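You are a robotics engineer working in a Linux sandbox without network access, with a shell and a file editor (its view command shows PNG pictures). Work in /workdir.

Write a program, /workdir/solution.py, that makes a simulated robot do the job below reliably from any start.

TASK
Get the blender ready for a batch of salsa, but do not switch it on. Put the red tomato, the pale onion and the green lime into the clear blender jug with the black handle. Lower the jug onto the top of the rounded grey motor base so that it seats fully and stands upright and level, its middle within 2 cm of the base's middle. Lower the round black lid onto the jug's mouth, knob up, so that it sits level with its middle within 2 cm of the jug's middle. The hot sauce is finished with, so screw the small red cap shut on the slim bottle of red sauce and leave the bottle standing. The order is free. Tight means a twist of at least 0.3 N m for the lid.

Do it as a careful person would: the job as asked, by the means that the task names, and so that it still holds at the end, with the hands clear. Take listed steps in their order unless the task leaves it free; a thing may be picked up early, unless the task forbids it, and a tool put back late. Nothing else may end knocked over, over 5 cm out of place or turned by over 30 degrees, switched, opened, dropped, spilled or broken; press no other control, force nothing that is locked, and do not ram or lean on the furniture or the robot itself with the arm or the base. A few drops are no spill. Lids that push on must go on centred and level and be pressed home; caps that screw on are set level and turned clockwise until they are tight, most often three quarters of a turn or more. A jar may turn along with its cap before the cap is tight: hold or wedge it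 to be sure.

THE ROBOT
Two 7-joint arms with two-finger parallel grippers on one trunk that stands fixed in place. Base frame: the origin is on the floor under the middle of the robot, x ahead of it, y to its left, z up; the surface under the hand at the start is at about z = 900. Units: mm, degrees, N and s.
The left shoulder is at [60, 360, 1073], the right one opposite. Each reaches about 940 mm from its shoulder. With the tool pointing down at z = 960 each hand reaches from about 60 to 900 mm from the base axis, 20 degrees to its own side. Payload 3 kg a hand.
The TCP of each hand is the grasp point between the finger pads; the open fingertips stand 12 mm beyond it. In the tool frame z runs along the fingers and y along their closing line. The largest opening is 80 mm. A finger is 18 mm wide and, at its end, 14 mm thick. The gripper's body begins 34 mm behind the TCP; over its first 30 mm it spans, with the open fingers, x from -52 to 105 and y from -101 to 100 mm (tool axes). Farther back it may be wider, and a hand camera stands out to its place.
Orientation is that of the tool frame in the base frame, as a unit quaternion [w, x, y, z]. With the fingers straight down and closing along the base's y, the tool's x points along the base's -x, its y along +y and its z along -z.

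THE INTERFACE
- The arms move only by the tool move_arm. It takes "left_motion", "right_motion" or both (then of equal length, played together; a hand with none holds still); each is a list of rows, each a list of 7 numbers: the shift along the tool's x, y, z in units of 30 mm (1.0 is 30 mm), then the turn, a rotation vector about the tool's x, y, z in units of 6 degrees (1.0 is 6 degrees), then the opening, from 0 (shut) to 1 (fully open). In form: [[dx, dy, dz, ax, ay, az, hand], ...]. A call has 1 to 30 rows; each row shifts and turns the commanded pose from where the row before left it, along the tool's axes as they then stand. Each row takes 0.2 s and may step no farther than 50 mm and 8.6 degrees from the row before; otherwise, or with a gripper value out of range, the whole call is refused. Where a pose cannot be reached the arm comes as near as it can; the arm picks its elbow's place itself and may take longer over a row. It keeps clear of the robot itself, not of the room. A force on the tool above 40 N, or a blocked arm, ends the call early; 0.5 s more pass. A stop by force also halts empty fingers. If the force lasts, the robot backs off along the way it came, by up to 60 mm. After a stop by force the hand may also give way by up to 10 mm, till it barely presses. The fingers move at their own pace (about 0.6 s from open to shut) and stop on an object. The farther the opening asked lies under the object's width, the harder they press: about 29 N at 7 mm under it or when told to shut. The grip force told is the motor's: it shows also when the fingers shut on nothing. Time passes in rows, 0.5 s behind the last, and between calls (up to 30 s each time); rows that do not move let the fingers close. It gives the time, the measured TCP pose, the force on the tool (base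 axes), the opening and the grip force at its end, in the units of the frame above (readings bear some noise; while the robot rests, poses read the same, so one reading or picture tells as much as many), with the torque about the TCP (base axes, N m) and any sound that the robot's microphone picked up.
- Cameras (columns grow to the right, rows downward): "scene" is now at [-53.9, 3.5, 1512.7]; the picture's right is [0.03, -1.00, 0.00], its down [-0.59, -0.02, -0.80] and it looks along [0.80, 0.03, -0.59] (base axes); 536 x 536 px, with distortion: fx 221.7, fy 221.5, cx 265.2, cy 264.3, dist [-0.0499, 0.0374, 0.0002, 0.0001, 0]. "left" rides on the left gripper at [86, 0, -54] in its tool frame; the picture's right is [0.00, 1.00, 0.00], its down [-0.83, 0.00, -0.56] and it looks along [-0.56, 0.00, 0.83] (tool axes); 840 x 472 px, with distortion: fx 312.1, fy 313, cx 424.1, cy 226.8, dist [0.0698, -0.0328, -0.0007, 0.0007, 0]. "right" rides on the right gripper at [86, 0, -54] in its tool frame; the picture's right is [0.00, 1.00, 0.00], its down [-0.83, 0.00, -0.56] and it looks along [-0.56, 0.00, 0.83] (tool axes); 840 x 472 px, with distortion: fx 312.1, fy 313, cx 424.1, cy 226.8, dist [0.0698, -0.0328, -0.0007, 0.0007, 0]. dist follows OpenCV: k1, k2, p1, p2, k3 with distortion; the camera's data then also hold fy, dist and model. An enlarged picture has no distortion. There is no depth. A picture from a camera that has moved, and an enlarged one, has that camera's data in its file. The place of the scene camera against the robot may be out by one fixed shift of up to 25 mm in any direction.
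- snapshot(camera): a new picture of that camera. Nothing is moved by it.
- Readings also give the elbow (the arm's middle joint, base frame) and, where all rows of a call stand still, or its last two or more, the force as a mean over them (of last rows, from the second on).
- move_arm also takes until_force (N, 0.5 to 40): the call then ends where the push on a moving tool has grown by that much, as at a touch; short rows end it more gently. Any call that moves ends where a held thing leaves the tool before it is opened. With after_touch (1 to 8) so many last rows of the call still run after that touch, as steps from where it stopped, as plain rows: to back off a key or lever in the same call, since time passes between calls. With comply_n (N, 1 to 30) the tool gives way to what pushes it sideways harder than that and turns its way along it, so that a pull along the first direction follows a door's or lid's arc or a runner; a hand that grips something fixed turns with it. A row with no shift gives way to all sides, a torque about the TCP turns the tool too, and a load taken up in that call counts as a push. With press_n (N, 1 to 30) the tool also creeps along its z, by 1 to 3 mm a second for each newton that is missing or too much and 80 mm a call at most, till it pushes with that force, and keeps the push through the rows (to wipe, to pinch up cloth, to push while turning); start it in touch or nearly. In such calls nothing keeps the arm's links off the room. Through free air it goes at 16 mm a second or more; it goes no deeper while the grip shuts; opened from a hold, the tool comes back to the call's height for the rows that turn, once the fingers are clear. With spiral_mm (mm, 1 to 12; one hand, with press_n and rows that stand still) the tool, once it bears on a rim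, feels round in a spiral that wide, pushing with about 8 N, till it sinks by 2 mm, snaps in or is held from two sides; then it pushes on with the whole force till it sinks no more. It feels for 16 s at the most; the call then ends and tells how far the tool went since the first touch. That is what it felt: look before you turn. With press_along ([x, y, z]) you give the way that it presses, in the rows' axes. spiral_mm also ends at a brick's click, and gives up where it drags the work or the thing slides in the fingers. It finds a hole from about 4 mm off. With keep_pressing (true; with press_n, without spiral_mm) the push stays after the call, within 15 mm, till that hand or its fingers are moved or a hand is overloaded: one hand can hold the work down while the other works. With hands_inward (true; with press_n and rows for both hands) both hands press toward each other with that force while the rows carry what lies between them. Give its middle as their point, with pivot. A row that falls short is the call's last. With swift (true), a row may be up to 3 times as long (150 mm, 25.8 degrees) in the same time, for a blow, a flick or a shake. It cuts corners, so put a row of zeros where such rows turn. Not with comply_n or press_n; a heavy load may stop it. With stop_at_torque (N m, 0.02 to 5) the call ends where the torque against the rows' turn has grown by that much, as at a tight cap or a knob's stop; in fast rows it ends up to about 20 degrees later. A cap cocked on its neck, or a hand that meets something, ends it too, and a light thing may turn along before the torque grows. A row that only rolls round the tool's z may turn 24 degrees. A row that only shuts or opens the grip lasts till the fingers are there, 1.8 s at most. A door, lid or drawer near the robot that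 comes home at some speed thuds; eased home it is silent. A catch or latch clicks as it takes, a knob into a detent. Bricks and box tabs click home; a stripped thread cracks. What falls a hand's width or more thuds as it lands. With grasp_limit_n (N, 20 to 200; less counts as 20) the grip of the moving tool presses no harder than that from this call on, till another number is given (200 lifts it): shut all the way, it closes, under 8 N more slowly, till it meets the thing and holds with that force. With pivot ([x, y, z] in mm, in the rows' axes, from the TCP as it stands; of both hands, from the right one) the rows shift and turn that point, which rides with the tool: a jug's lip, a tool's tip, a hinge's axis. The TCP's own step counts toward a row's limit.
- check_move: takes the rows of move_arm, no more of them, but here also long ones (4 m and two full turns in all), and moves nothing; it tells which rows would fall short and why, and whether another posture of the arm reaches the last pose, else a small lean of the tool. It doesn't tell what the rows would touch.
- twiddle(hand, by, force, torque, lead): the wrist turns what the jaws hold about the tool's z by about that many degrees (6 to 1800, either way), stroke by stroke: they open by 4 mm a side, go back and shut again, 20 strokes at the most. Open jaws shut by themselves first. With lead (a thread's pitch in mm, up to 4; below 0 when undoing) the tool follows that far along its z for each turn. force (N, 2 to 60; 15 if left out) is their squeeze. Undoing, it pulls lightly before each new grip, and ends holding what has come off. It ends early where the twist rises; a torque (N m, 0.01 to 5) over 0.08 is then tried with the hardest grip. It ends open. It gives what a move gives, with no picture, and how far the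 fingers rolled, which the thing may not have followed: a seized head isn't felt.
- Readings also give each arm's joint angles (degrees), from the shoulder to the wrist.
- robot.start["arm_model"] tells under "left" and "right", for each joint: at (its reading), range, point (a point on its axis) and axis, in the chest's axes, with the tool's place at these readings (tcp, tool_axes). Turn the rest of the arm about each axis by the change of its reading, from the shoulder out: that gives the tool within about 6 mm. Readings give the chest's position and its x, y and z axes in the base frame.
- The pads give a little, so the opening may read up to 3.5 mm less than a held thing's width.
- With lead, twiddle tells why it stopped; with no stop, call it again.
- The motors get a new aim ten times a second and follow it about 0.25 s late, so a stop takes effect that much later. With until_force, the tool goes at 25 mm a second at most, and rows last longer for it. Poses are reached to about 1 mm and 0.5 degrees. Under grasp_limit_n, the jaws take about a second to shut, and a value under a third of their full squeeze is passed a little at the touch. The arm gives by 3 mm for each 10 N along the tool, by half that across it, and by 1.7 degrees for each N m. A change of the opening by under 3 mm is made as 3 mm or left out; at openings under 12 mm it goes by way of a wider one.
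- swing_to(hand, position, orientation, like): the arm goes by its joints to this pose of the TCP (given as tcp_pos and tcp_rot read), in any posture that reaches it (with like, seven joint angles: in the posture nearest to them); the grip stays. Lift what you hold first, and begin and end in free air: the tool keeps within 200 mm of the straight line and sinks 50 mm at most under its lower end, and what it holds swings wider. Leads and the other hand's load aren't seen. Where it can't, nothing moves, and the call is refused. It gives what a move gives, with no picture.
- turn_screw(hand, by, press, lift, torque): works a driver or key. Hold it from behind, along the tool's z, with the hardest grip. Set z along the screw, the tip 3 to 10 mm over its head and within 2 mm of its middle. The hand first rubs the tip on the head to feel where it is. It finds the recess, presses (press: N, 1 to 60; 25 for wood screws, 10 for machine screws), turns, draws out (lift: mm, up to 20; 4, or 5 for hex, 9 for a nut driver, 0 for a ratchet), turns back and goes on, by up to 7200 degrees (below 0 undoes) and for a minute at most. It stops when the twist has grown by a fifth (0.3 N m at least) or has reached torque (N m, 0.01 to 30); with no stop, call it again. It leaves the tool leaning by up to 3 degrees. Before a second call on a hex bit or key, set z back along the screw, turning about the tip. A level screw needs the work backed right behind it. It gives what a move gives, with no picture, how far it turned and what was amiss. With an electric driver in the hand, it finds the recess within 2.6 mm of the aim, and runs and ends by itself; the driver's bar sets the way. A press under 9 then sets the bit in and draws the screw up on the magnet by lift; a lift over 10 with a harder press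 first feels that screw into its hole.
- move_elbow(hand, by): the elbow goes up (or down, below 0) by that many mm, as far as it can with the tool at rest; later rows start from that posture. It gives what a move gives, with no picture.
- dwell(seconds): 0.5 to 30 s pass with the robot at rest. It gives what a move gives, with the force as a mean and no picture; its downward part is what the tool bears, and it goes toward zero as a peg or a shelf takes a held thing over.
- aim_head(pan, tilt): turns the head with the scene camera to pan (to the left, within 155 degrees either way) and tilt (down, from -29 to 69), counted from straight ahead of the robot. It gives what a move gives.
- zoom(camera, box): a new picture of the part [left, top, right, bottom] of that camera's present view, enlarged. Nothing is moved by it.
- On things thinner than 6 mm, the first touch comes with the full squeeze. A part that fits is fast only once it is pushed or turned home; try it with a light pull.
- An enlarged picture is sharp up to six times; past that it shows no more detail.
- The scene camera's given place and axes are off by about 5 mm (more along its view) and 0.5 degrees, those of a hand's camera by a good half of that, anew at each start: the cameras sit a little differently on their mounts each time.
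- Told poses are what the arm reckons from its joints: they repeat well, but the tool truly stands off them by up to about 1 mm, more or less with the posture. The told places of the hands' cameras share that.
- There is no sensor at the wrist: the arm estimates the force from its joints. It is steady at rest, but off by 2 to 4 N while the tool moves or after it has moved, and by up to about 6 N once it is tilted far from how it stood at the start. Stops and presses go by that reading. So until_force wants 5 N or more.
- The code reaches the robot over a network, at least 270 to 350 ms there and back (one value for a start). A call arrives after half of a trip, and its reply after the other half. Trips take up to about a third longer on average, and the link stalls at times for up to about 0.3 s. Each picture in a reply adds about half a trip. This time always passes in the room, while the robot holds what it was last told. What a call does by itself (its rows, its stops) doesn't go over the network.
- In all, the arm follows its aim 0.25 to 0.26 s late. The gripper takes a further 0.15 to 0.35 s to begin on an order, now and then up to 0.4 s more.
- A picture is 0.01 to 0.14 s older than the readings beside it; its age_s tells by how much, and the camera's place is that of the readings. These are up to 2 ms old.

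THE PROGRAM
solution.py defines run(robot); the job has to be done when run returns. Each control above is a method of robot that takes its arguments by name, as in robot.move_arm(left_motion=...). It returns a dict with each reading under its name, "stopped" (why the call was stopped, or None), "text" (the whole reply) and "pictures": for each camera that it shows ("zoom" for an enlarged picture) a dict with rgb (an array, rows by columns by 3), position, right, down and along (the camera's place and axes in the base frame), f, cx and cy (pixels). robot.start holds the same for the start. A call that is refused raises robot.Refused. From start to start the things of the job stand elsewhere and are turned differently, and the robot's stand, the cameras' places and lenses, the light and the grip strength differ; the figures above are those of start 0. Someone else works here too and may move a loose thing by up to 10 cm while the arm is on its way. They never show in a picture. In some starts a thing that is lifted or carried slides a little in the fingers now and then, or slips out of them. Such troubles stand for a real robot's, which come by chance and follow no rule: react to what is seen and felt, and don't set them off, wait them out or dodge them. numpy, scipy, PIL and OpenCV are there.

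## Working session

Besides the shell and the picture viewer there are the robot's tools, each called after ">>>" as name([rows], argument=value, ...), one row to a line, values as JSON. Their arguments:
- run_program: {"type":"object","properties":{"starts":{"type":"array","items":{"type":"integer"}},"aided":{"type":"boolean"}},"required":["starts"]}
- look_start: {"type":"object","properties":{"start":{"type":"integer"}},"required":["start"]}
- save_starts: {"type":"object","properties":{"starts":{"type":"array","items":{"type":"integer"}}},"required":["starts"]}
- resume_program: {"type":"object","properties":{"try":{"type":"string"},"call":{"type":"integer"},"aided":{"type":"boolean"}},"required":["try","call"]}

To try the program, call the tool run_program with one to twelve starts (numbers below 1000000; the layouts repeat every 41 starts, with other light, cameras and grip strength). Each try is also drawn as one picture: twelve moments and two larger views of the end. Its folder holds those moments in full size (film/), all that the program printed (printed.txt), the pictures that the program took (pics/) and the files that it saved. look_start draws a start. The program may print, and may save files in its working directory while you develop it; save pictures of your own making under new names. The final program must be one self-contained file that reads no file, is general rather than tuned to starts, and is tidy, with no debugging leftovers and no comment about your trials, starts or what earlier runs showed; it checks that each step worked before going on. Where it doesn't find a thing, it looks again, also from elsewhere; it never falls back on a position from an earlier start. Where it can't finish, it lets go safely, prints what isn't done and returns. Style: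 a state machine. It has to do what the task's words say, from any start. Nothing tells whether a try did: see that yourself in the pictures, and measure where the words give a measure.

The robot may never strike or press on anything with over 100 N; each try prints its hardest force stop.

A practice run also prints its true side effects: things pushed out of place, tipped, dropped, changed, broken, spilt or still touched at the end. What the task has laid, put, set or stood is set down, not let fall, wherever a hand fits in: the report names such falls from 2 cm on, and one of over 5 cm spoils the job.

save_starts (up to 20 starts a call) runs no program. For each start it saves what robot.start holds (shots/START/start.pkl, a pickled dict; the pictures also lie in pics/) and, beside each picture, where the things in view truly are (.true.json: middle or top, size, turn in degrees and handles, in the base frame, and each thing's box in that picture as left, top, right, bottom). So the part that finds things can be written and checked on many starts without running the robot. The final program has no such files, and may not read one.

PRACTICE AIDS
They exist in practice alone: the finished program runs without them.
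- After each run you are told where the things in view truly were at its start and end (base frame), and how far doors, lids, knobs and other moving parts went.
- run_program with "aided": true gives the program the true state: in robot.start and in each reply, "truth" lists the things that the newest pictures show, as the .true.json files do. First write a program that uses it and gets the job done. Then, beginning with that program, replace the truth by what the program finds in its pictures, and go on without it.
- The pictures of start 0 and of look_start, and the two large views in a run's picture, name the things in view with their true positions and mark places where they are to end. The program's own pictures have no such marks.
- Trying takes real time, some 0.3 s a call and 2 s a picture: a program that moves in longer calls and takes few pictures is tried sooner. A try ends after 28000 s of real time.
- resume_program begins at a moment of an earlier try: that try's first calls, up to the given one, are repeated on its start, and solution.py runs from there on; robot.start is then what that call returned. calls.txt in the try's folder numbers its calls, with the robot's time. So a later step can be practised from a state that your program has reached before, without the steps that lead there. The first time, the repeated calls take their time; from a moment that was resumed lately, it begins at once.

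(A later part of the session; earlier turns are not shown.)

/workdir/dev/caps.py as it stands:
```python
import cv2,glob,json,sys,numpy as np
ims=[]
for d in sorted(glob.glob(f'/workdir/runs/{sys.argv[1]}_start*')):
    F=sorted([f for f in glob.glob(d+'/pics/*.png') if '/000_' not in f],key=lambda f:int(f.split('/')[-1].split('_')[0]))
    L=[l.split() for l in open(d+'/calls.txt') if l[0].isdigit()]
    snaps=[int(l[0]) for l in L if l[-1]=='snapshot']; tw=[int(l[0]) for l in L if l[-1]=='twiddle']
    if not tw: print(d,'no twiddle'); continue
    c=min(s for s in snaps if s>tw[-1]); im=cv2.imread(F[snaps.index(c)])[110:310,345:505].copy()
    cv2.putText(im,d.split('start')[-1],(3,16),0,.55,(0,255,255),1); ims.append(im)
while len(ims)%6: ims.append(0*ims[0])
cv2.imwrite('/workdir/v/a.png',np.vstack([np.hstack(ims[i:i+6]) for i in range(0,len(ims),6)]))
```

>>> run_program(starts=[3065,3066,3067,3068,3069,3070,3071,3072,3073,3074,3075,3076])

```text
start 3065: the program ran to its end; ended at 481 s after 218 calls; force stops 0; side effects: none; picture: runs/078_start3065/film.png
truly, at the start (base frame, mm): tomato middle [541.0, -239.0, 925.0], turned -180.0 degrees; blender jug middle [825.0, 81.0, 1003.0], turned -90.0 degrees; onion middle [436.0, 54.0, 939.0], turned 7.0 degrees; lime middle [593.0, 42.0, 923.0], turned -174.0 degrees; blender middle [620.0, -90.0, 975.0], turned -90.0 degrees; blender lid middle [441.0, 214.0, 919.0], turned -110.0 degrees; hot sauce bottle middle [398.0, -133.0, 991.0], turned 105.0 degrees; microwave time dial middle [433.0, 362.0, 1057.0], turned to 0.0 degrees (shut 0.0, open 330.0); blender drive middle [620.0, -90.0, 1046.0], turned to -0.0 degrees (shut 0.0, open 180.0); blender speed dial middle [527.0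, -90.0, 985.0], turned to 0.0 degrees (shut 0.0, open 120.0); microwave start button middle [442.0, 340.0, 949.0], slid to -0.0 (shut 0.0, open 2.0); microwave stop button middle [442.0, 384.0, 949.0], slid to -0.0 (shut 0.0, open 2.0)
truly, at the end (base frame, mm): tomato middle [647.0, -78.0, 1160.0], turned -80.0 degrees; blender jug middle [605.0, -112.0, 1153.0], turned -125.0 degrees; onion middle [607.0, -75.0, 1119.0], turned -14.0 degrees; lime middle [636.0, -125.0, 1130.0], turned -171.0 degrees; blender middle [620.0, -90.0, 975.0], turned -90.0 degrees; blender lid middle [618.0, -91.0, 1262.0], turned -110.0 degrees; hot sauce bottle middle [396.0, -135.0, 991.0], turned 98.0 degrees; microwave time dial middle [433.0, 362.0, 1057.0], turned to 0.0 degrees (shut 0.0, open 330.0); lid middle [396.0, -135.0, 1078.0], turned -6.0 degrees
truly, parts that move: microwave time dial turns from 0 (shut) to 330 (open) degrees: 0 at the start, 0 to 0 on the way, 0 at the end; blender drive turns from 0 (shut) to 180 (open) degrees: -0 at the start, -0 to -0 on the way, 0 at the end; blender speed dial turns from 0 (shut) to 120 (open) degrees: 0 at the start, 0 to 0 on the way, 0 at the end; microwave start button slides from 0 (shut) to 2 (open) mm: -0 at the start, -0 to -0 on the way, -0 at the end; microwave stop button slides from 0 (shut) to 2 (open) mm: -0 at the start, -0 to -0 on the way, -0 at the end; right steel cupboard sliding door slides from 0 (shut) to 440 (open) mm: 0 at the start, 0 to 0 on the way, 0 at the end; microwave door turns from 0 (shut) to 100 (open) degrees: 0 at the start, 0 to 0 on the way, 0 at the end; microwave turntable turns from 0 (shut) to 90 (open) degrees: 0 at the start, 0 to 0 on the way, 0 at the end
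The blender is ready and the sauce is shut.

start 3066: the program ran to its end; ended at 553 s after 245 calls; force stops 0; side effects: none; picture: runs/078_start3066/film.png
truly, at the start (base frame, mm): tomato middle [490.0, 231.0, 925.0], turned 158.0 degrees; blender jug middle [550.0, 638.0, 1003.0], turned -45.0 degrees; onion middle [360.0, 373.0, 939.0], turned -85.0 degrees; lime middle [506.0, 424.0, 923.0], turned -32.0 degrees; blender middle [766.0, 504.0, 975.0], turned 125.0 degrees; blender lid middle [363.0, 581.0, 919.0], turned -141.0 degrees; hot sauce bottle middle [403.0, 267.0, 991.0], turned 77.0 degrees
truly, at the end (base frame, mm): tomato middle [757.0, 533.0, 1161.0], turned 160.0 degrees; blender jug middle [739.0, 504.0, 1153.0], turned 179.0 degrees; onion middle [742.0, 499.0, 1119.0], turned 124.0 degrees; lime middle [800.0, 512.0, 1133.0], turned -107.0 degrees; blender middle [766.0, 504.0, 975.0], turned 125.0 degrees; blender lid middle [765.0, 504.0, 1262.0], turned 160.0 degrees; hot sauce bottle middle [405.0, 266.0, 991.0], turned 77.0 degrees; lid middle [405.0, 266.0, 1078.0], turned 42.0 degrees
truly, parts that move: blender drive turns from 0 (shut) to 180 (open) degrees: -0 at the start, -0 to -0 on the way, 0 at the end; microwave time dial turns from 0 (shut) to 330 (open) degrees: 0 at the start, 0 to 0 on the way, 0 at the end; microwave start button slides from 0 (shut) to 2 (open) mm: -0 at the start, -0 to -0 on the way, -0 at the end; blender speed dial turns from 0 (shut) to 120 (open) degrees: 0 at the start, 0 to 0 on the way, 0 at the end; microwave stop button slides from 0 (shut) to 2 (open) mm: -0 at the start, -0 to -0 on the way, -0 at the end; right steel cupboard sliding door slides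 from 0 (shut) to 440 (open) mm: 0 at the start, 0 to 0 on the way, 0 at the end
The blender is ready and the sauce is shut.

start 3067: the program ran to its end; ended at 641 s after 305 calls; force stops 0; side effects: tomato broken; picture: runs/078_start3067/film.png
truly, at the start (base frame, mm): tomato middle [417.0, -304.0, 925.0], turned -89.0 degrees; blender jug middle [747.0, 144.0, 1003.0], turned -90.0 degrees; onion middle [467.0, -8.0, 939.0], turned -8.0 degrees; lime middle [653.0, -163.0, 923.0], turned -8.0 degrees; blender middle [794.0, -139.0, 975.0], turned 95.0 degrees; blender lid middle [455.0, 147.0, 919.0], turned -12.0 degrees; hot sauce bottle middle [566.0, -272.0, 991.0], turned 147.0 degrees; blender drive middle [794.0, -139.0, 1046.0], turned to -0.0 degrees (shut 0.0, open 180.0); microwave time dial middle [433.0, 311.0, 1057.0], turned to 0.0 degrees (shut 0.0, open 330.0)
truly, at the end (base frame, mm): tomato middle [804.0, -115.0, 1163.0], turned -14.0 degrees; blender jug middle [765.0, -148.0, 1153.0], turned -168.0 degrees; onion middle [771.0, -132.0, 1119.0], turned 30.0 degrees; lime middle [820.0, -163.0, 1135.0], turned 79.0 degrees; blender middle [794.0, -139.0, 975.0], turned 95.0 degrees; blender lid middle [789.0, -141.0, 1262.0], turned -24.0 degrees; hot sauce bottle middle [563.0, -270.0, 991.0], turned 147.0 degrees; microwave time dial middle [433.0, 311.0, 1057.0], turned to 0.0 degrees (shut 0.0, open 330.0); lid middle [563.0, -270.0, 1078.0], turned 1.0 degrees; microwave door middle [458.0, 556.0, 1051.0], turned to 0.0 degrees (shut 0.0, open 100.0)
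truly, parts that move: blender drive turns from 0 (shut) to 180 (open) degrees: -0 at the start, -0 to -0 on the way, 0 at the end; microwave time dial turns from 0 (shut) to 330 (open) degrees: 0 at the start, 0 to 0 on the way, 0 at the end; microwave door turns from 0 (shut) to 100 (open) degrees: 0 at the start, 0 to 0 on the way, 0 at the end; microwave start button slides from 0 (shut) to 2 (open) mm: -0 at the start, -0 to -0 on the way, -0 at the end; blender speed dial turns from 0 (shut) to 120 (open) degrees: 0 at the start, 0 to 0 on the way, 0 at the end; microwave stop button slides from 0 (shut) to 2 (open) mm: -0 at the start, -0 to -0 on the way, -0 at the end; right steel cupboard sliding door slides from 0 (shut) to 440 (open) mm: 0 at the start, 0 to 0 on the way, 0 at the end; microwave turntable turns from 0 (shut) to 90 (open) degrees: 0 at the start, 0 to 0 on the way, 0 at the end
carry: the right hand fell short of its pose
The blender is ready and the sauce is shut.

start 3068: the program ran to its end; ended at 516 s after 237 calls; force stops 0; side effects: none; picture: runs/078_start3068/film.png
truly, at the start (base frame, mm): tomato middle [453.0, -170.0, 925.0], turned -24.0 degrees; blender jug middle [764.0, 219.0, 1003.0], turned -90.0 degrees; onion middle [603.0, -1.0, 939.0], turned 29.0 degrees; lime middle [450.0, 69.0, 923.0], turned 159.0 degrees; blender middle [807.0, -46.0, 975.0], turned 11.0 degrees; blender lid middle [517.0, 274.0, 919.0], turned -134.0 degrees; hot sauce bottle middle [647.0, -202.0, 991.0], turned 23.0 degrees; microwave time dial middle [483.0, 411.0, 1057.0], turned to 0.0 degrees (shut 0.0, open 330.0); blender drive middle [807.0, -46.0, 1046.0], turned to -0.0 degrees (shut 0.0, open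 180.0)
truly, at the end (base frame, mm): tomato middle [830.0, -36.0, 1167.0], turned 63.0 degrees; blender jug middle [781.0, -43.0, 1153.0], turned 164.0 degrees; onion middle [794.0, -30.0, 1119.0], turned 56.0 degrees; lime middle [827.0, -79.0, 1131.0], turned -151.0 degrees; blender middle [807.0, -46.0, 975.0], turned 11.0 degrees; blender lid middle [807.0, -50.0, 1262.0], turned -175.0 degrees; hot sauce bottle middle [646.0, -203.0, 991.0], turned 21.0 degrees; microwave time dial middle [483.0, 411.0, 1057.0], turned to 0.0 degrees (shut 0.0, open 330.0)
truly, parts that move: microwave time dial turns from 0 (shut) to 330 (open) degrees: 0 at the start, 0 to 0 on the way, 0 at the end; blender drive turns from 0 (shut) to 180 (open) degrees: -0 at the start, -0 to -0 on the way, -0 at the end; microwave start button slides from 0 (shut) to 2 (open) mm: -0 at the start, -0 to -0 on the way, -0 at the end; microwave stop button slides from 0 (shut) to 2 (open) mm: -0 at the start, -0 to -0 on the way, -0 at the end; microwave door turns from 0 (shut) to 100 (open) degrees: 0 at the start, 0 to 0 on the way, 0 at the end; blender speed dial turns from 0 (shut) to 120 (open) degrees: 0 at the start, 0 to 0 on the way, 0 at the end; microwave turntable turns from 0 (shut) to 90 (open) degrees: 0 at the start, 0 to 0 on the way, 0 at the end; right steel cupboard sliding door slides from 0 (shut) to 440 (open) mm: 0 at the start, 0 to 0 on the way, 0 at the end
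reach: the jug is not where it was expected
The blender is ready and the sauce is shut.

start 3069: the program ran to its end; ended at 609 s after 279 calls; force stops 0; side effects: none; picture: runs/078_start3069/film.png
truly, at the start (base frame, mm): tomato middle [509.0, -191.0, 925.0], turned -2.0 degrees; blender jug middle [724.0, 95.0, 1003.0], turned -90.0 degrees; onion middle [506.0, 50.0, 939.0], turned 96.0 degrees; lime middle [523.0, -110.0, 923.0], turned -21.0 degrees; blender middle [826.0, -129.0, 975.0], turned -5.0 degrees; blender lid middle [499.0, 208.0, 919.0], turned 179.0 degrees; hot sauce bottle middle [672.0, -241.0, 991.0], turned 148.0 degrees; microwave time dial middle [483.0, 361.0, 1057.0], turned to 0.0 degrees (shut 0.0, open 330.0)
truly, at the end (base frame, mm): tomato middle [828.0, -133.0, 1176.0], turned -23.0 degrees; blender jug middle [832.0, -158.0, 1153.0], turned -75.0 degrees; onion middle [822.0, -115.0, 1119.0], turned 146.0 degrees; lime middle [841.0, -168.0, 1130.0], turned 39.0 degrees; blender middle [826.0, -129.0, 975.0], turned -5.0 degrees; blender lid middle [827.0, -133.0, 1262.0], turned 174.0 degrees; hot sauce bottle middle [672.0, -241.0, 991.0], turned 171.0 degrees; microwave time dial middle [483.0, 361.0, 1057.0], turned to 0.0 degrees (shut 0.0, open 330.0)
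truly, parts that move: microwave time dial turns from 0 (shut) to 330 (open) degrees: 0 at the start, 0 to 0 on the way, 0 at the end; blender drive turns from 0 (shut) to 180 (open) degrees: -0 at the start, -0 to -0 on the way, -0 at the end; blender speed dial turns from 0 (shut) to 120 (open) degrees: 0 at the start, 0 to 0 on the way, 0 at the end; microwave start button slides from 0 (shut) to 2 (open) mm: -0 at the start, -0 to -0 on the way, -0 at the end; microwave stop button slides from 0 (shut) to 2 (open) mm: -0 at the start, -0 to -0 on the way, -0 at the end; microwave turntable turns from 0 (shut) to 90 (open) degrees: 0 at the start, 0 to 0 on the way, 0 at the end; right steel cupboard sliding door slides from 0 (shut) to 440 (open) mm: 0 at the start, 0 to 0 on the way, 0 at the end; microwave door turns from 0 (shut) to 100 (open) degrees: 0 at the start, 0 to 0 on the way, 0 at the end
carry: the motor base has moved
The blender is ready and the sauce is shut.

start 3070: the program ran to its end; ended at 540 s after 252 calls; force stops 0; side effects: none; picture: runs/078_start3070/film.png
truly, at the start (base frame, mm): tomato middle [549.0, -228.0, 925.0], turned 103.0 degrees; blender jug middle [889.0, 50.0, 1003.0], turned -90.0 degrees; onion middle [499.0, 134.0, 939.0], turned -28.0 degrees; lime middle [535.0, -89.0, 923.0], turned -124.0 degrees; blender middle [710.0, -50.0, 975.0], turned -8.0 degrees; blender lid middle [673.0, 220.0, 919.0], turned -93.0 degrees; hot sauce bottle middle [667.0, -220.0, 991.0], turned -117.0 degrees; microwave time dial middle [483.0, 361.0, 1057.0], turned to 0.0 degrees (shut 0.0, open 330.0); blender drive middle [710.0, -50.0, 1046.0], turned to -0.0 degrees (shut 0.0, open 180.0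); blender speed dial middle [696.0, -142.0, 985.0], turned to 0.0 degrees (shut 0.0, open 120.0); microwave start button middle [492.0, 339.0, 949.0], slid to -0.0 (shut 0.0, open 2.0); microwave stop button middle [492.0, 383.0, 949.0], slid to -0.0 (shut 0.0, open 2.0)
truly, at the end (base frame, mm): tomato middle [705.0, -80.0, 1168.0], turned 122.0 degrees; blender jug middle [686.0, -64.0, 1153.0], turned -152.0 degrees; onion middle [688.0, -51.0, 1119.0], turned -43.0 degrees; lime middle [740.0, -51.0, 1148.0], turned 37.0 degrees; blender middle [710.0, -50.0, 975.0], turned -8.0 degrees; blender lid middle [709.0, -54.0, 1262.0], turned -110.0 degrees; hot sauce bottle middle [666.0, -219.0, 991.0], turned -93.0 degrees; microwave time dial middle [483.0, 361.0, 1057.0], turned to 0.0 degrees (shut 0.0, open 330.0)
truly, parts that move: microwave time dial turns from 0 (shut) to 330 (open) degrees: 0 at the start, 0 to 0 on the way, 0 at the end; blender drive turns from 0 (shut) to 180 (open) degrees: -0 at the start, -0 to -0 on the way, 0 at the end; blender speed dial turns from 0 (shut) to 120 (open) degrees: 0 at the start, 0 to 0 on the way, 0 at the end; microwave start button slides from 0 (shut) to 2 (open) mm: -0 at the start, -0 to -0 on the way, -0 at the end; microwave stop button slides from 0 (shut) to 2 (open) mm: -0 at the start, -0 to -0 on the way, -0 at the end; microwave door turns from 0 (shut) to 100 (open) degrees: 0 at the start, 0 to 0 on the way, 0 at the end; right steel cupboard sliding door slides from 0 (shut) to 440 (open) mm: 0 at the start, 0 to 0 on the way, 0 at the end; microwave turntable turns from 0 (shut) to 90 (open) degrees: 0 at the start, 0 to 0 on the way, 0 at the end
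The blender is ready and the sauce is shut.

start 3071: the program ran to its end; ended at 427 s after 200 calls; force stops 0; side effects: none; picture: runs/078_start3071/film.png
truly, at the start (base frame, mm): tomato middle [527.0, -260.0, 925.0], turned 103.0 degrees; blender jug middle [835.0, 105.0, 1003.0], turned -90.0 degrees; onion middle [459.0, 20.0, 939.0], turned -127.0 degrees; lime middle [570.0, 52.0, 923.0], turned 71.0 degrees; blender middle [801.0, -115.0, 975.0], turned -12.0 degrees; blender lid middle [554.0, 228.0, 919.0], turned -17.0 degrees; hot sauce bottle middle [544.0, -77.0, 991.0], turned 105.0 degrees; microwave time dial middle [483.0, 361.0, 1057.0], turned to 0.0 degrees (shut 0.0, open 330.0); blender drive middle [801.0, -115.0, 1046.0], turned to -0.0 degrees (shut 0.0, open 180.0); blender speed dial middle [782.0, -206.0, 985.0], turned to 0.0 degrees (shut 0.0, open 120.0)
truly, at the end (base frame, mm): tomato middle [807.0, -88.0, 1166.0], turned 143.0 degrees; blender jug middle [778.0, -129.0, 1153.0], turned -144.0 degrees; onion middle [777.0, -108.0, 1119.0], turned -94.0 degrees; lime middle [834.0, -120.0, 1135.0], turned 93.0 degrees; blender middle [801.0, -115.0, 975.0], turned -12.0 degrees; blender lid middle [799.0, -115.0, 1262.0], turned -76.0 degrees; hot sauce bottle middle [545.0, -74.0, 991.0], turned 107.0 degrees; microwave time dial middle [483.0, 361.0, 1057.0], turned to 0.0 degrees (shut 0.0, open 330.0)
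truly, parts that move: microwave time dial turns from 0 (shut) to 330 (open) degrees: 0 at the start, 0 to 0 on the way, 0 at the end; blender drive turns from 0 (shut) to 180 (open) degrees: -0 at the start, -0 to -0 on the way, 0 at the end; blender speed dial turns from 0 (shut) to 120 (open) degrees: 0 at the start, 0 to 0 on the way, 0 at the end; microwave start button slides from 0 (shut) to 2 (open) mm: -0 at the start, -0 to -0 on the way, -0 at the end; microwave stop button slides from 0 (shut) to 2 (open) mm: -0 at the start, -0 to -0 on the way, -0 at the end; right steel cupboard sliding door slides from 0 (shut) to 440 (open) mm: 0 at the start, 0 to 0 on the way, 0 at the end; microwave door turns from 0 (shut) to 100 (open) degrees: 0 at the start, 0 to 0 on the way, 0 at the end; microwave turntable turns from 0 (shut) to 90 (open) degrees: 0 at the start, 0 to 0 on the way, 0 at the end
The blender is ready and the sauce is shut.

start 3072: the program ran to its end; ended at 564 s after 259 calls; force stops 0; side effects: none; picture: runs/078_start3072/film.png
truly, at the start (base frame, mm): tomato middle [402.0, -255.0, 925.0], turned 140.0 degrees; blender jug middle [753.0, 148.0, 1003.0], turned -90.0 degrees; onion middle [421.0, 1.0, 939.0], turned -25.0 degrees; lime middle [486.0, -141.0, 923.0], turned 177.0 degrees; blender middle [656.0, -93.0, 975.0], turned -7.0 degrees; blender lid middle [520.0, 178.0, 919.0], turned -160.0 degrees; hot sauce bottle middle [789.0, -208.0, 991.0], turned -177.0 degrees; blender drive middle [656.0, -93.0, 1046.0], turned to -0.0 degrees (shut 0.0, open 180.0); blender speed dial middle [644.0, -185.0, 985.0], turned to 0.0 degrees (shut 0.0, open 120.0); microwave time dial middle [433.0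, 361.0, 1057.0], turned to 0.0 degrees (shut 0.0, open 330.0)
truly, at the end (base frame, mm): tomato middle [671.0, -71.0, 1163.0], turned 109.0 degrees; blender jug middle [638.0, -112.0, 1153.0], turned -128.0 degrees; onion middle [635.0, -84.0, 1119.0], turned -18.0 degrees; lime middle [688.0, -107.0, 1131.0], turned -119.0 degrees; blender middle [656.0, -93.0, 975.0], turned -7.0 degrees; blender lid middle [653.0, -92.0, 1262.0], turned -170.0 degrees; hot sauce bottle middle [790.0, -207.0, 991.0], turned -121.0 degrees; microwave time dial middle [433.0, 361.0, 1057.0], turned to 0.0 degrees (shut 0.0, open 330.0)
truly, parts that move: blender drive turns from 0 (shut) to 180 (open) degrees: -0 at the start, -0 to -0 on the way, -0 at the end; blender speed dial turns from 0 (shut) to 120 (open) degrees: 0 at the start, 0 to 0 on the way, 0 at the end; microwave time dial turns from 0 (shut) to 330 (open) degrees: 0 at the start, 0 to 0 on the way, 0 at the end; microwave start button slides from 0 (shut) to 2 (open) mm: -0 at the start, -0 to -0 on the way, -0 at the end; microwave stop button slides from 0 (shut) to 2 (open) mm: -0 at the start, -0 to -0 on the way, -0 at the end; microwave door turns from 0 (shut) to 100 (open) degrees: 0 at the start, 0 to 0 on the way, 0 at the end; microwave turntable turns from 0 (shut) to 90 (open) degrees: 0 at the start, 0 to 0 on the way, 0 at the end; right steel cupboard sliding door slides from 0 (shut) to 440 (open) mm: 0 at the start, 0 to 0 on the way, 0 at the end
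The blender is ready and the sauce is shut.

start 3073: the program ran to its end; ended at 577 s after 271 calls; force stops 0; side effects: none; picture: runs/078_start3073/film.png
truly, at the start (base frame, mm): tomato middle [473.0, -316.0, 925.0], turned 36.0 degrees; blender jug middle [685.0, 98.0, 1003.0], turned -90.0 degrees; onion middle [463.0, -17.0, 939.0], turned -74.0 degrees; lime middle [571.0, 4.0, 923.0], turned -11.0 degrees; blender middle [834.0, -145.0, 975.0], turned -11.0 degrees; blender lid middle [502.0, 173.0, 919.0], turned -172.0 degrees; hot sauce bottle middle [588.0, -266.0, 991.0], turned -61.0 degrees; microwave time dial middle [483.0, 312.0, 1057.0], turned to 0.0 degrees (shut 0.0, open 330.0); blender speed dial middle [816.0, -236.0, 985.0], turned to 0.0 degrees (shut 0.0, open 120.0); blender drive middle [834.0, -145.0, 1046.0], turned to -0.0 degrees (shut 0.0, open 180.0)
truly, at the end (base frame, mm): tomato middle [850.0, -169.0, 1166.0], turned 172.0 degrees; blender jug middle [829.0, -169.0, 1153.0], turned -103.0 degrees; onion middle [817.0, -154.0, 1119.0], turned -88.0 degrees; lime middle [860.0, -121.0, 1137.0], turned -18.0 degrees; blender middle [834.0, -145.0, 975.0], turned -11.0 degrees; blender lid middle [834.0, -146.0, 1262.0], turned -176.0 degrees; hot sauce bottle middle [587.0, -267.0, 991.0], turned -55.0 degrees; microwave time dial middle [483.0, 312.0, 1057.0], turned to 0.0 degrees (shut 0.0, open 330.0); lid middle [587.0, -267.0, 1078.0], turned 81.0 degrees
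truly, parts that move: microwave time dial turns from 0 (shut) to 330 (open) degrees: 0 at the start, 0 to 0 on the way, 0 at the end; blender speed dial turns from 0 (shut) to 120 (open) degrees: 0 at the start, 0 to 0 on the way, 0 at the end; blender drive turns from 0 (shut) to 180 (open) degrees: -0 at the start, -0 to -0 on the way, 0 at the end; microwave start button slides from 0 (shut) to 2 (open) mm: -0 at the start, -0 to -0 on the way, -0 at the end; microwave stop button slides from 0 (shut) to 2 (open) mm: -0 at the start, -0 to -0 on the way, -0 at the end; microwave door turns from 0 (shut) to 100 (open) degrees: 0 at the start, 0 to 0 on the way, 0 at the end; microwave turntable turns from 0 (shut) to 90 (open) degrees: 0 at the start, 0 to 0 on the way, 0 at the end; right steel cupboard sliding door slides from 0 (shut) to 440 (open) mm: 0 at the start, 0 to 0 on the way, 0 at the end
carry: the cap is not in the hand
reach: the cap lies otherwise than was thought
The blender is ready and the sauce is shut.

start 3074: the program ran to its end; ended at 457 s after 201 calls; force stops 0; side effects: none; picture: runs/078_start3074/film.png
truly, at the start (base frame, mm): tomato middle [481.0, -210.0, 925.0], turned 44.0 degrees; blender jug middle [660.0, 241.0, 1003.0], turned -90.0 degrees; onion middle [490.0, 80.0, 939.0], turned -90.0 degrees; lime middle [488.0, -71.0, 923.0], turned 13.0 degrees; blender middle [638.0, -37.0, 975.0], turned -80.0 degrees; blender lid middle [496.0, 204.0, 919.0], turned -180.0 degrees; hot sauce bottle middle [624.0, -222.0, 991.0], turned -33.0 degrees; blender drive middle [638.0, -37.0, 1046.0], turned to -0.0 degrees (shut 0.0, open 180.0); blender speed dial middle [547.0, -53.0, 985.0],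 turned to 0.0 degrees (shut 0.0, open 120.0); microwave time dial middle [483.0, 411.0, 1057.0], turned to 0.0 degrees (shut 0.0, open 330.0)
truly, at the end (base frame, mm): tomato middle [660.0, -18.0, 1164.0], turned 98.0 degrees; blender jug middle [610.0, -39.0, 1153.0], turned 178.0 degrees; onion middle [625.0, -24.0, 1119.0], turned -61.0 degrees; lime middle [658.0, -71.0, 1132.0], turned 50.0 degrees; blender middle [638.0, -37.0, 975.0], turned -80.0 degrees; blender lid middle [635.0, -42.0, 1262.0], turned 171.0 degrees; hot sauce bottle middle [626.0, -222.0, 991.0], turned -40.0 degrees; microwave time dial middle [483.0, 411.0, 1057.0], turned to 0.0 degrees (shut 0.0, open 330.0)
truly, parts that move: blender drive turns from 0 (shut) to 180 (open) degrees: -0 at the start, -0 to -0 on the way, -0 at the end; blender speed dial turns from 0 (shut) to 120 (open) degrees: 0 at the start, 0 to 0 on the way, 0 at the end; microwave time dial turns from 0 (shut) to 330 (open) degrees: 0 at the start, 0 to 0 on the way, 0 at the end; microwave start button slides from 0 (shut) to 2 (open) mm: -0 at the start, -0 to -0 on the way, -0 at the end; microwave stop button slides from 0 (shut) to 2 (open) mm: -0 at the start, -0 to -0 on the way, -0 at the end; microwave door turns from 0 (shut) to 100 (open) degrees: 0 at the start, 0 to 0 on the way, 0 at the end; right steel cupboard sliding door slides from 0 (shut) to 440 (open) mm: 0 at the start, 0 to 0 on the way, 0 at the end
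screw: the left hand fell short of its pose
The blender is ready and the sauce is shut.

start 3075: the program ran to its end; ended at 577 s after 266 calls; force stops 0; side effects: none; picture: runs/078_start3075/film.png
truly, at the start (base frame, mm): tomato middle [522.0, -209.0, 925.0], turned 128.0 degrees; blender jug middle [663.0, 152.0, 1003.0], turned -90.0 degrees; onion middle [499.0, 9.0, 939.0], turned -109.0 degrees; lime middle [491.0, -109.0, 923.0], turned -28.0 degrees; blender middle [706.0, -102.0, 975.0], turned -101.0 degrees; blender lid middle [495.0, 204.0, 919.0], turned 97.0 degrees; hot sauce bottle middle [815.0, -246.0, 991.0], turned 56.0 degrees; microwave time dial middle [483.0, 362.0, 1057.0], turned to 0.0 degrees (shut 0.0, open 330.0)
truly, at the end (base frame, mm): tomato middle [731.0, -91.0, 1165.0], turned 45.0 degrees; blender jug middle [681.0, -111.0, 1153.0], turned -164.0 degrees; onion middle [691.0, -89.0, 1119.0], turned -82.0 degrees; lime middle [722.0, -138.0, 1132.0], turned 48.0 degrees; blender middle [706.0, -102.0, 975.0], turned -101.0 degrees; blender lid middle [706.0, -104.0, 1262.0], turned 77.0 degrees; hot sauce bottle middle [804.0, -255.0, 991.0], turned 61.0 degrees; microwave time dial middle [483.0, 362.0, 1057.0], turned to 0.0 degrees (shut 0.0, open 330.0)
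truly, parts that move: microwave time dial turns from 0 (shut) to 330 (open) degrees: 0 at the start, 0 to 0 on the way, 0 at the end; blender drive turns from 0 (shut) to 180 (open) degrees: -0 at the start, -0 to -0 on the way, 0 at the end; blender speed dial turns from 0 (shut) to 120 (open) degrees: 0 at the start, 0 to 0 on the way, 0 at the end; microwave start button slides from 0 (shut) to 2 (open) mm: -0 at the start, -0 to -0 on the way, -0 at the end; microwave stop button slides from 0 (shut) to 2 (open) mm: -0 at the start, -0 to -0 on the way, -0 at the end; microwave door turns from 0 (shut) to 100 (open) degrees: 0 at the start, 0 to 0 on the way, 0 at the end; microwave turntable turns from 0 (shut) to 90 (open) degrees: 0 at the start, 0 to 0 on the way, 0 at the end; right steel cupboard sliding door slides from 0 (shut) to 440 (open) mm: 0 at the start, 0 to 0 on the way, 0 at the end
The blender is ready and the sauce is shut.

start 3076: the program ran to its end; ended at 465 s after 209 calls; force stops 0; side effects: none; picture: runs/078_start3076/film.png
truly, at the start (base frame, mm): tomato middle [425.0, -241.0, 925.0], turned -66.0 degrees; blender jug middle [797.0, 130.0, 1003.0], turned -90.0 degrees; onion middle [404.0, -11.0, 939.0], turned -175.0 degrees; lime middle [478.0, -122.0, 923.0], turned 122.0 degrees; blender middle [620.0, -90.0, 975.0], turned -90.0 degrees; blender lid middle [514.0, 198.0, 919.0], turned 134.0 degrees; hot sauce bottle middle [597.0, -217.0, 991.0], turned -92.0 degrees; microwave time dial middle [433.0, 362.0, 1057.0], turned to 0.0 degrees (shut 0.0, open 330.0); microwave start button middle [442.0, 340.0, 949.0], slid to -0.0 (shut 0.0, open 2.0); blender drive middle [620.0, -90.0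, 1046.0], turned to -0.0 degrees (shut 0.0, open 180.0); microwave stop button middle [442.0, 384.0, 949.0], slid to -0.0 (shut 0.0, open 2.0); blender speed dial middle [527.0, -90.0, 985.0], turned to 0.0 degrees (shut 0.0, open 120.0)
truly, at the end (base frame, mm): tomato middle [649.0, -98.0, 1162.0], turned -21.0 degrees; blender jug middle [595.0, -92.0, 1153.0], turned 177.0 degrees; onion middle [623.0, -77.0, 1120.0], turned 169.0 degrees; lime middle [609.0, -130.0, 1128.0], turned -5.0 degrees; blender middle [620.0, -90.0, 975.0], turned -90.0 degrees; blender lid middle [619.0, -93.0, 1262.0], turned 116.0 degrees; hot sauce bottle middle [601.0, -213.0, 991.0], turned -102.0 degrees; microwave time dial middle [433.0, 362.0, 1057.0], turned to 0.0 degrees (shut 0.0, open 330.0); lid middle [601.0, -213.0, 1078.0], turned -27.0 degrees
truly, parts that move: microwave time dial turns from 0 (shut) to 330 (open) degrees: 0 at the start, 0 to 0 on the way, 0 at the end; microwave start button slides from 0 (shut) to 2 (open) mm: -0 at the start, -0 to -0 on the way, -0 at the end; blender drive turns from 0 (shut) to 180 (open) degrees: -0 at the start, -0 to -0 on the way, -0 at the end; microwave stop button slides from 0 (shut) to 2 (open) mm: -0 at the start, -0 to -0 on the way, -0 at the end; blender speed dial turns from 0 (shut) to 120 (open) degrees: 0 at the start, 0 to 0 on the way, 0 at the end; right steel cupboard sliding door slides from 0 (shut) to 440 (open) mm: 0 at the start, 0 to 0 on the way, 0 at the end; microwave door turns from 0 (shut) to 100 (open) degrees: 0 at the start, 0 to 0 on the way, 0 at the end; microwave turntable turns from 0 (shut) to 90 (open) degrees: 0 at the start, 0 to 0 on the way, 0 at the end
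The blender is ready and the sauce is shut.
```

```bash
cd /workdir; for s in runs/078_start*; do echo -n "$s $(grep -c dwell $s/calls.txt); "; done; echo; awk '{printf "%s:%s:%s ", $1,$2,substr($4,1,4)}' runs/078_start3067/calls.txt; ls runs/078_start3067/pics | grep png | tr '\n' ' '
```

```text
runs/078_start3065 12; runs/078_start3066 12; runs/078_start3067 54; runs/078_start3068 21; runs/078_start3069 9; runs/078_start3070 3; runs/078_start3071 3; runs/078_start3072 3; runs/078_start3073 9; runs/078_start3074 9; runs/078_start3075 9; runs/078_start3076 12; 
1:32.1:swin 2:34.2:swin 3:34.5:snap 4:34.9:snap 5:67.6:swin 6:67.9:snap 7:71.4:swin 8:87.0:swin 9:90.0:swin 10:91.5:move 11:91.8:snap 12:95.5:move 13:95.8:snap 14:98.0:move 15:98.3:snap 16:100.2:move 17:101.7:move 18:102.0:snap 19:104.3:move 20:106.9:move 21:108.5:move 22:110.5:move 23:113.7:swin 24:116.6:swin 25:118.2:move 26:118.5:snap 27:118.9:snap 28:130.8:swin 29:133.7:swin 30:135.3:move 31:135.6:snap 32:139.2:move 33:139.5:snap 34:141.8:move 35:142.1:snap 36:143.9:move 37:146.0:move 38:146.3:snap 39:148.7:move 40:149.0:snap 41:152.3:move 42:152.6:snap 43:155.0:move 44:159.2:move 45:159.5:snap 46:163.2:move 47:163.5:snap 48:166.7:snap 49:167.3:snap 50:171.1:move 51:171.4:snap 52:177.3:move 53:178.9:move 54:181.8:move 55:182.1:snap 56:184.9:swin 57:187.0:swin 58:188.6:move 59:188.9:snap 60:189.3:snap 61:196.9:swin 62:199.0:swin 63:200.2:move 64:200.5:snap 65:204.1:move 66:204.3:snap 67:206.7:move 68:207.0:snap 69:208.6:move 70:210.0:move 71:214.8:move 72:220.1:move 73:221.6:move 74:221.9:snap 75:224.3:move 76:225.8:move 77:228.0:move 78:228.3:snap 79:232.2:swin 80:234.8:swin 81:235.1:snap 82:235.5:snap 83:259.0:swin 84:261.5:swin 85:263.1:swin 86:264.8:move 87:265.0:snap 88:268.7:move 89:269.0:snap 90:271.4:move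 91:271.7:snap 92:274.8:move 93:276.2:move 94:280.8:move 95:284.2:move 96:284.5:snap 97:286.9:move 98:288.4:move 99:290.4:move 100:290.7:snap 101:292.9:swin 102:296.2:swin 103:297.6:move 104:297.9:snap 105:298.4:snap 106:303.1:swin 107:304.7:swin 108:305.9:swin 109:307.1:move 110:307.4:snap 111:310.7:move 112:311.0:snap 113:313.2:move 114:313.5:snap 115:315.1:move 116:316.2:move 117:317.5:dwel 118:318.8:dwel 119:320.1:dwel 120:321.3:move 121:322.6:move 122:323.9:dwel 123:325.2:dwel 124:326.5:dwel 125:328.1:move 126:329.4:move 127:330.7:dwel 128:332.0:dwel 129:333.3:dwel 130:334.6:move 131:335.8:move 132:337.1:dwel 133:338.4:dwel 134:339.7:dwel 135:341.2:move 136:342.6:move 137:343.9:dwel 138:345.2:dwel 139:346.4:dwel 140:347.8:move 141:349.0:move 142:350.3:dwel 143:351.6:dwel 144:352.8:dwel 145:354.4:move 146:355.6:move 147:356.9:dwel 148:358.1:dwel 149:359.4:dwel 150:361.0:move 151:362.2:move 152:363.5:dwel 153:364.8:dwel 154:366.1:dwel 155:367.8:move 156:369.1:move 157:370.4:dwel 158:371.7:dwel 159:373.0:dwel 160:374.1:move 161:375.5:move 162:376.8:dwel 163:378.1:dwel 164:379.4:dwel 165:380.7:move 166:381.9:move 167:383.2:dwel 168:384.5:dwel 169:385.7:dwel 170:387.1:move 171:388.3:move 172:389.6:dwel 173:390.8:dwel 174:392.1:dwel 175:393.5:move 176:394.7:move 177:396.0:dwel 178:397.2:dwel 179:398.5:dwel 180:399.9:move 181:401.3:move 182:402.5:dwel 183:403.8:dwel 184:405.1:dwel 185:406.8:move 186:408.1:move 187:409.4:dwel 188:410.7:dwel 189:412.0:dwel 190:413.4:move 191:414.5:move 192:415.8:dwel 193:417.1:dwel 194:418.4:dwel 195:419.8:move 196:420.9:move 197:422.2:dwel 198:423.5:dwel 199:424.8:dwel 200:426.4:move 201:427.5:move 202:428.8:dwel 203:430.1:dwel 204:431.4:dwel 205:432.0:move 206:433.2:move 207:434.6:move 208:439.1:move 209:443.8:move 210:446.5:move 211:446.8:snap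 212:449.9:move 213:451.5:move 214:453.7:move 215:454.0:snap 216:456.9:swin 217:459.4:swin 218:459.7:snap 219:460.1:snap 220:465.3:swin 221:468.0:swin 222:469.1:move 223:469.4:snap 224:473.1:move 225:473.4:snap 226:475.6:move 227:475.9:snap 228:478.1:move 229:479.6:move 230:479.9:snap 231:484.5:move 232:484.8:snap 233:490.3:move 234:490.6:snap 235:492.2:move 236:496.3:move 237:497.9:move 238:500.2:move 239:500.5:snap 240:503.5:swin 241:506.0:swin 242:507.2:move 243:507.5:snap 244:507.9:snap 245:514.8:swin 246:516.8:swin 247:518.4:move 248:518.7:snap 249:522.5:move 250:522.7:snap 251:525.0:move 252:525.3:snap 253:527.8:move 254:529.2:move 255:529.5:snap 256:532.5:move 257:532.8:snap 258:535.1:move 259:535.4:snap 260:535.8:snap 261:537.4:move 262:539.6:move 263:540.5:move 264:541.5:move 265:545.1:move 266:546.7:move 267:548.9:move 268:549.2:snap 269:552.7:swin 270:554.3:move 271:554.6:snap 272:555.0:snap 273:558.8:swin 274:560.9:swin 275:562.8:swin 276:564.5:swin 277:566.0:move 278:566.3:snap 279:569.7:move 280:570.0:snap 281:572.4:move 282:572.7:snap 283:575.0:move 284:577.4:swin 285:579.8:move 286:580.1:snap 287:582.5:move 288:582.8:snap 289:584.5:move 290:584.8:snap 291:587.1:move 292:621.4:twid 293:623.0:move 294:624.8:move 295:625.1:snap 296:627.7:swin 297:629.2:move 298:631.8:move 299:634.5:swin 300:636.9:swin 301:638.5:move 302:640.1:move 303:640.4:snap 304:640.8:snap 000_left.png 000_right.png 000_scene.png 004_left.png 005_right.png 008_right.png 014_right.png 017_right.png 019_right.png 023_right.png 033_left.png 034_right.png 039_right.png 042_right.png 044_right.png 047_right.png 050_left.png 052_right.png 056_right.png 058_right.png 059_left.png 060_right.png 063_right.png 068_right.png 072_left.png 073_right.png 078_right.png 080_right.png 082_right.png 090_right.png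 094_right.png 098_left.png 099_right.png 105_right.png 107_right.png 109_right.png 115_right.png 120_right.png 124_left.png 125_right.png 131_right.png 133_right.png 135_right.png 239_right.png 243_right.png 246_left.png 247_right.png 252_right.png 254_right.png 256_right.png 259_right.png 261_right.png 263_right.png 269_right.png 273_left.png 274_right.png 278_right.png 281_right.png 283_right.png 286_right.png 288_right.png 290_right.png 291_right.png 299_right.png 303_left.png 304_right.png 311_left.png 313_left.png 315_left.png 319_right.png 322_right.png 324_right.png 330_right.png 338_left.png 339_right.png 
```

View /workdir/runs/078_start3067/film.png

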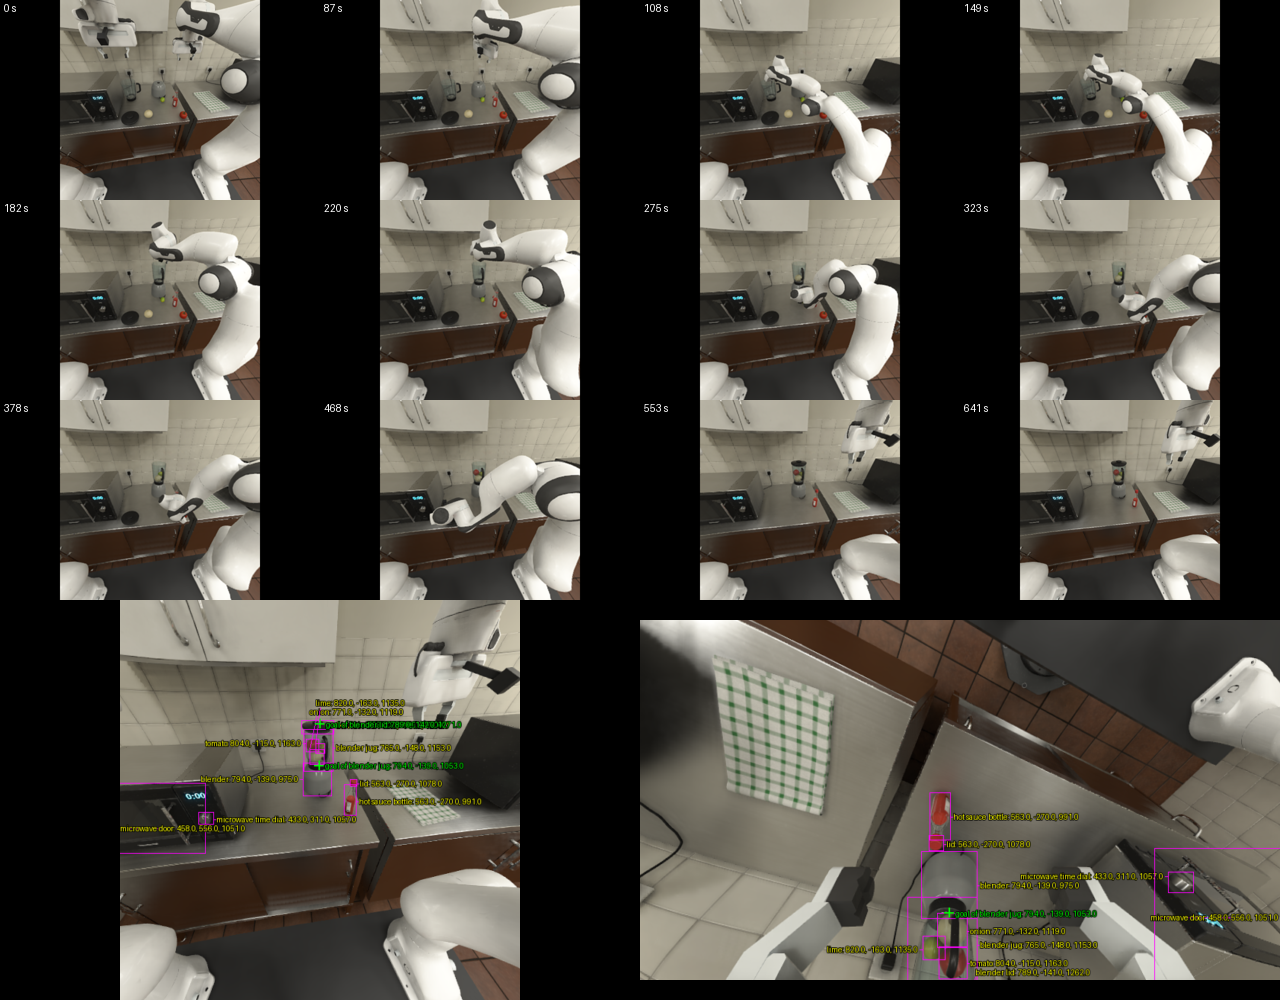

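```bash
cd /workdir && cat > solution.py <<'E'
import numpy as np, time
def run(robot):
    def show(tag,r): print(f"{tag}:{r['right_opening']}/{r['right_grip_force']}{'!' if r.get('stopped') else ''}",end=' ')
    def row(o,dz=0): return [0,0,dz,0,0,0,o/80]
    print(robot.start['right_opening'],robot.start['right_tcp_pos'],robot.start['right_tcp_rot'],robot.start['right_ft_force'])
    o=64.4
    for touch in np.linspace(1.1,2.8,30):
        r=robot.move_arm(right_motion=[row(o+5,-.01),row(o+5)],grasp_limit_n=200); show('open',r)
        r=robot.move_arm(right_motion=[row(o,.01)]); show(round(o,1),r)
        f=[]
        for _ in range(3):
            r=robot.dwell(seconds=.5); show('d',r); f.append(r['right_grip_force'])
        print(); f=np.median(f)
        if 2.3<f<7 or o<56: return
        o-=np.clip((touch-f)/1.4,-.4,.8)
E
```

```text
(no output)
```

>>> resume_program(try="078_start3067", call=114)

```text
start 3067: the program ran to its end; ended at 360 s after 35 calls; force stops 0; side effects: tomato is still touched; picture: runs/079_start3067/film.png
truly, at the start (base frame, mm): tomato middle [417.0, -304.0, 925.0], turned -89.0 degrees; blender jug middle [747.0, 144.0, 1003.0], turned -90.0 degrees; onion middle [467.0, -8.0, 939.0], turned -8.0 degrees; lime middle [653.0, -163.0, 923.0], turned -8.0 degrees; blender middle [794.0, -139.0, 975.0], turned 95.0 degrees; blender lid middle [455.0, 147.0, 919.0], turned -12.0 degrees; hot sauce bottle middle [566.0, -272.0, 991.0], turned 147.0 degrees; blender drive middle [794.0, -139.0, 1046.0], turned to -0.0 degrees (shut 0.0, open 180.0); microwave time dial middle [433.0, 311.0, 1057.0], turned to 0.0 degrees (shut 0.0, open 330.0)
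truly, at the end (base frame, mm): tomato middle [417.0, -305.0, 925.0], turned -89.0 degrees; blender jug middle [765.0, -148.0, 1153.0], turned -168.0 degrees; onion middle [772.0, -131.0, 1119.0], turned 28.0 degrees; lime middle [821.0, -163.0, 1136.0], turned 85.0 degrees; blender middle [794.0, -139.0, 975.0], turned 95.0 degrees; blender lid middle [455.0, 147.0, 919.0], turned -12.0 degrees; hot sauce bottle middle [566.0, -272.0, 991.0], turned 147.0 degrees; lid middle [700.0, -300.0, 909.0], turned -90.0 degrees; microwave time dial middle [433.0, 311.0, 1057.0], turned to 0.0 degrees (shut 0.0, open 330.0); tea towel middle [600.0, -678.0, 903.0], its own corners [[422.0, -582.0, 901.0], [424.0, -587.0, 903.0], [431.0, -585.0, 904.0], [435.0, -585.0, 906.0]], 27% lying open; blender drive middle [794.0, -139.0, 1046.0], turned to -0.0 degrees (shut 0.0, open 180.0); microwave door middle [458.0, 556.0, 1051.0], turned to 0.0 degrees (shut 0.0, open 100.0)
truly, parts that move: blender drive turns from 0 (shut) to 180 (open) degrees: -0 at the start, -0 to -0 on the way, -0 at the end; microwave time dial turns from 0 (shut) to 330 (open) degrees: 0 at the start, 0 to 0 on the way, 0 at the end; microwave door turns from 0 (shut) to 100 (open) degrees: 0 at the start, 0 to 0 on the way, 0 at the end; microwave start button slides from 0 (shut) to 2 (open) mm: -0 at the start, -0 to -0 on the way, -0 at the end; microwave stop button slides from 0 (shut) to 2 (open) mm: -0 at the start, -0 to -0 on the way, -0 at the end; right steel cupboard sliding door slides from 0 (shut) to 440 (open) mm: 0 at the start, 0 to 0 on the way, 0 at the end
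79.7 [416.8, -303.8, 922.2] [0.273, 0.653, -0.653, 0.269] [0.9, 2.3, 1.4]
open:69.8/0.1 64.4:61.1/18.8 d:64.6/0.0 d:64.6/0.1 d:64.6/0.1 
open:68.5/0.0 63.7:63.7/1.1 d:63.7/1.2 d:63.7/1.2 d:63.7/0.9 
open:68.8/0.1 63.7:64.0/0.2 d:64.0/0.2 d:64.0/0.5 d:64.0/0.6 
open:67.8/0.1 63.2:63.4/0.9 d:63.4/1.0 d:63.4/1.4 d:63.4/1.3 
open:68.2/0.1 63.2:63.4/1.2 d:63.4/0.1 d:63.4/0.8 d:63.4/0.7 
open:67.5/0.1 62.8:63.0/1.8 d:63.0/1.7 d:63.0/1.4 d:63.0/1.5 
open:67.8/0.0 62.8:61.4/5.1 d:61.1/4.7 d:61.1/5.0 d:61.1/5.2
```

```bash
cd /workdir && cp dev/final_v6.py solution.py
```

```text
(no output)
```

```bash
cd /workdir && cat > solution.py <<'E'
import numpy as np, time
def run(robot):
    def show(tag,r): print(f"{tag}:{r['right_opening']}/{r['right_grip_force']}{'!' if r.get('stopped') else ''}",end=' ')
    def row(o,dy=0,dz=0): return [0,dy/30,dz,0,0,0,o/80]
    o=63.6
    for i in range(22):
        dy=0 if i==0 else 1.6*(-1)**i
        r=robot.move_arm(right_motion=[row(o+6,0,-.01)]+[row(o+6)]*3+[row(o+6,dy)],grasp_limit_n=200)
        r=robot.move_arm(right_motion=[row(o,0,.01)]); show(round(o,1),r)
        r=robot.dwell(seconds=1); show('d',r); f=r['right_grip_force']; print('|',end=' ')
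        if f<2.2: o-=np.clip((1.1-f)/1.4,-.4,.8)
E
```

```text
(no output)
```

>>> resume_program(try="078_start3067", call=114)

```text
start 3067: the program ran to its end; ended at 428 s after 66 calls; force stops 0; side effects: tomato is still touched; picture: runs/080_start3067/film.png
truly, at the start (base frame, mm): tomato middle [417.0, -304.0, 925.0], turned -89.0 degrees; blender jug middle [747.0, 144.0, 1003.0], turned -90.0 degrees; onion middle [467.0, -8.0, 939.0], turned -8.0 degrees; lime middle [653.0, -163.0, 923.0], turned -8.0 degrees; blender middle [794.0, -139.0, 975.0], turned 95.0 degrees; blender lid middle [455.0, 147.0, 919.0], turned -12.0 degrees; hot sauce bottle middle [566.0, -272.0, 991.0], turned 147.0 degrees; blender drive middle [794.0, -139.0, 1046.0], turned to -0.0 degrees (shut 0.0, open 180.0); microwave time dial middle [433.0, 311.0, 1057.0], turned to 0.0 degrees (shut 0.0, open 330.0)
truly, at the end (base frame, mm): tomato middle [418.0, -311.0, 925.0], turned -90.0 degrees; blender jug middle [765.0, -148.0, 1153.0], turned -168.0 degrees; onion middle [772.0, -131.0, 1119.0], turned 28.0 degrees; lime middle [821.0, -163.0, 1136.0], turned 85.0 degrees; blender middle [794.0, -139.0, 975.0], turned 95.0 degrees; blender lid middle [455.0, 147.0, 919.0], turned -12.0 degrees; hot sauce bottle middle [566.0, -272.0, 991.0], turned 147.0 degrees; microwave time dial middle [433.0, 311.0, 1057.0], turned to 0.0 degrees (shut 0.0, open 330.0); tea towel middle [600.0, -678.0, 903.0], its own corners [[422.0, -582.0, 901.0], [424.0, -587.0, 903.0], [431.0, -585.0, 904.0], [435.0, -585.0, 906.0]], 27% lying open; microwave door middle [458.0, 556.0, 1051.0], turned to 0.0 degrees (shut 0.0, open 100.0)
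truly, parts that move: blender drive turns from 0 (shut) to 180 (open) degrees: -0 at the start, -0 to -0 on the way, -0 at the end; microwave time dial turns from 0 (shut) to 330 (open) degrees: 0 at the start, 0 to 0 on the way, 0 at the end; microwave door turns from 0 (shut) to 100 (open) degrees: 0 at the start, 0 to 0 on the way, 0 at the end
63.6:64.3/2.0 d:64.3/2.2 | 63.6:64.3/2.7 d:64.3/2.5 | 63.6:64.0/2.7 d:64.0/2.9 | 63.6:64.0/3.1 d:64.0/2.3 | 63.6:64.0/3.0 d:64.0/2.5 | 63.6:63.7/3.1! d:63.7/3.1 | 63.6:64.6/1.8 d:63.4/1.4 | 63.8:63.7/0.6 d:63.7/0.3 | 63.2:62.1/2.8 d:62.1/2.9 | 63.2:63.4/1.0 d:63.4/1.1 | 63.2:62.1/2.5 d:62.1/2.9 | 63.2:63.4/0.9 d:63.4/0.6 | 62.9:63.0/2.3 d:63.0/1.7 | 63.3:63.4/1.0 d:63.4/0.9 | 63.1:62.1/3.1 d:62.1/3.4 | 63.1:63.4/0.7 d:63.4/0.3 | 62.6:63.0/1.5 d:63.0/1.4 | 62.8:62.1/3.8 d:62.1/3.3 | 62.8:62.1/3.7 d:62.1/3.2 | 62.8:61.4/5.8 d:61.1/5.0 | 62.8:62.1/3.4 d:62.1/3.0 | 62.8:62.1/2.7 d:62.1/3.0 |
```

```bash
cd /workdir && cp dev/final_v6.py solution.py
```

```text
(no output)
```

```bash
cd /workdir && cmp solution.py dev/final_v6.py && echo "solution.py is v6" && python3 dev/caps.py 078
```

```text
solution.py is v6
```

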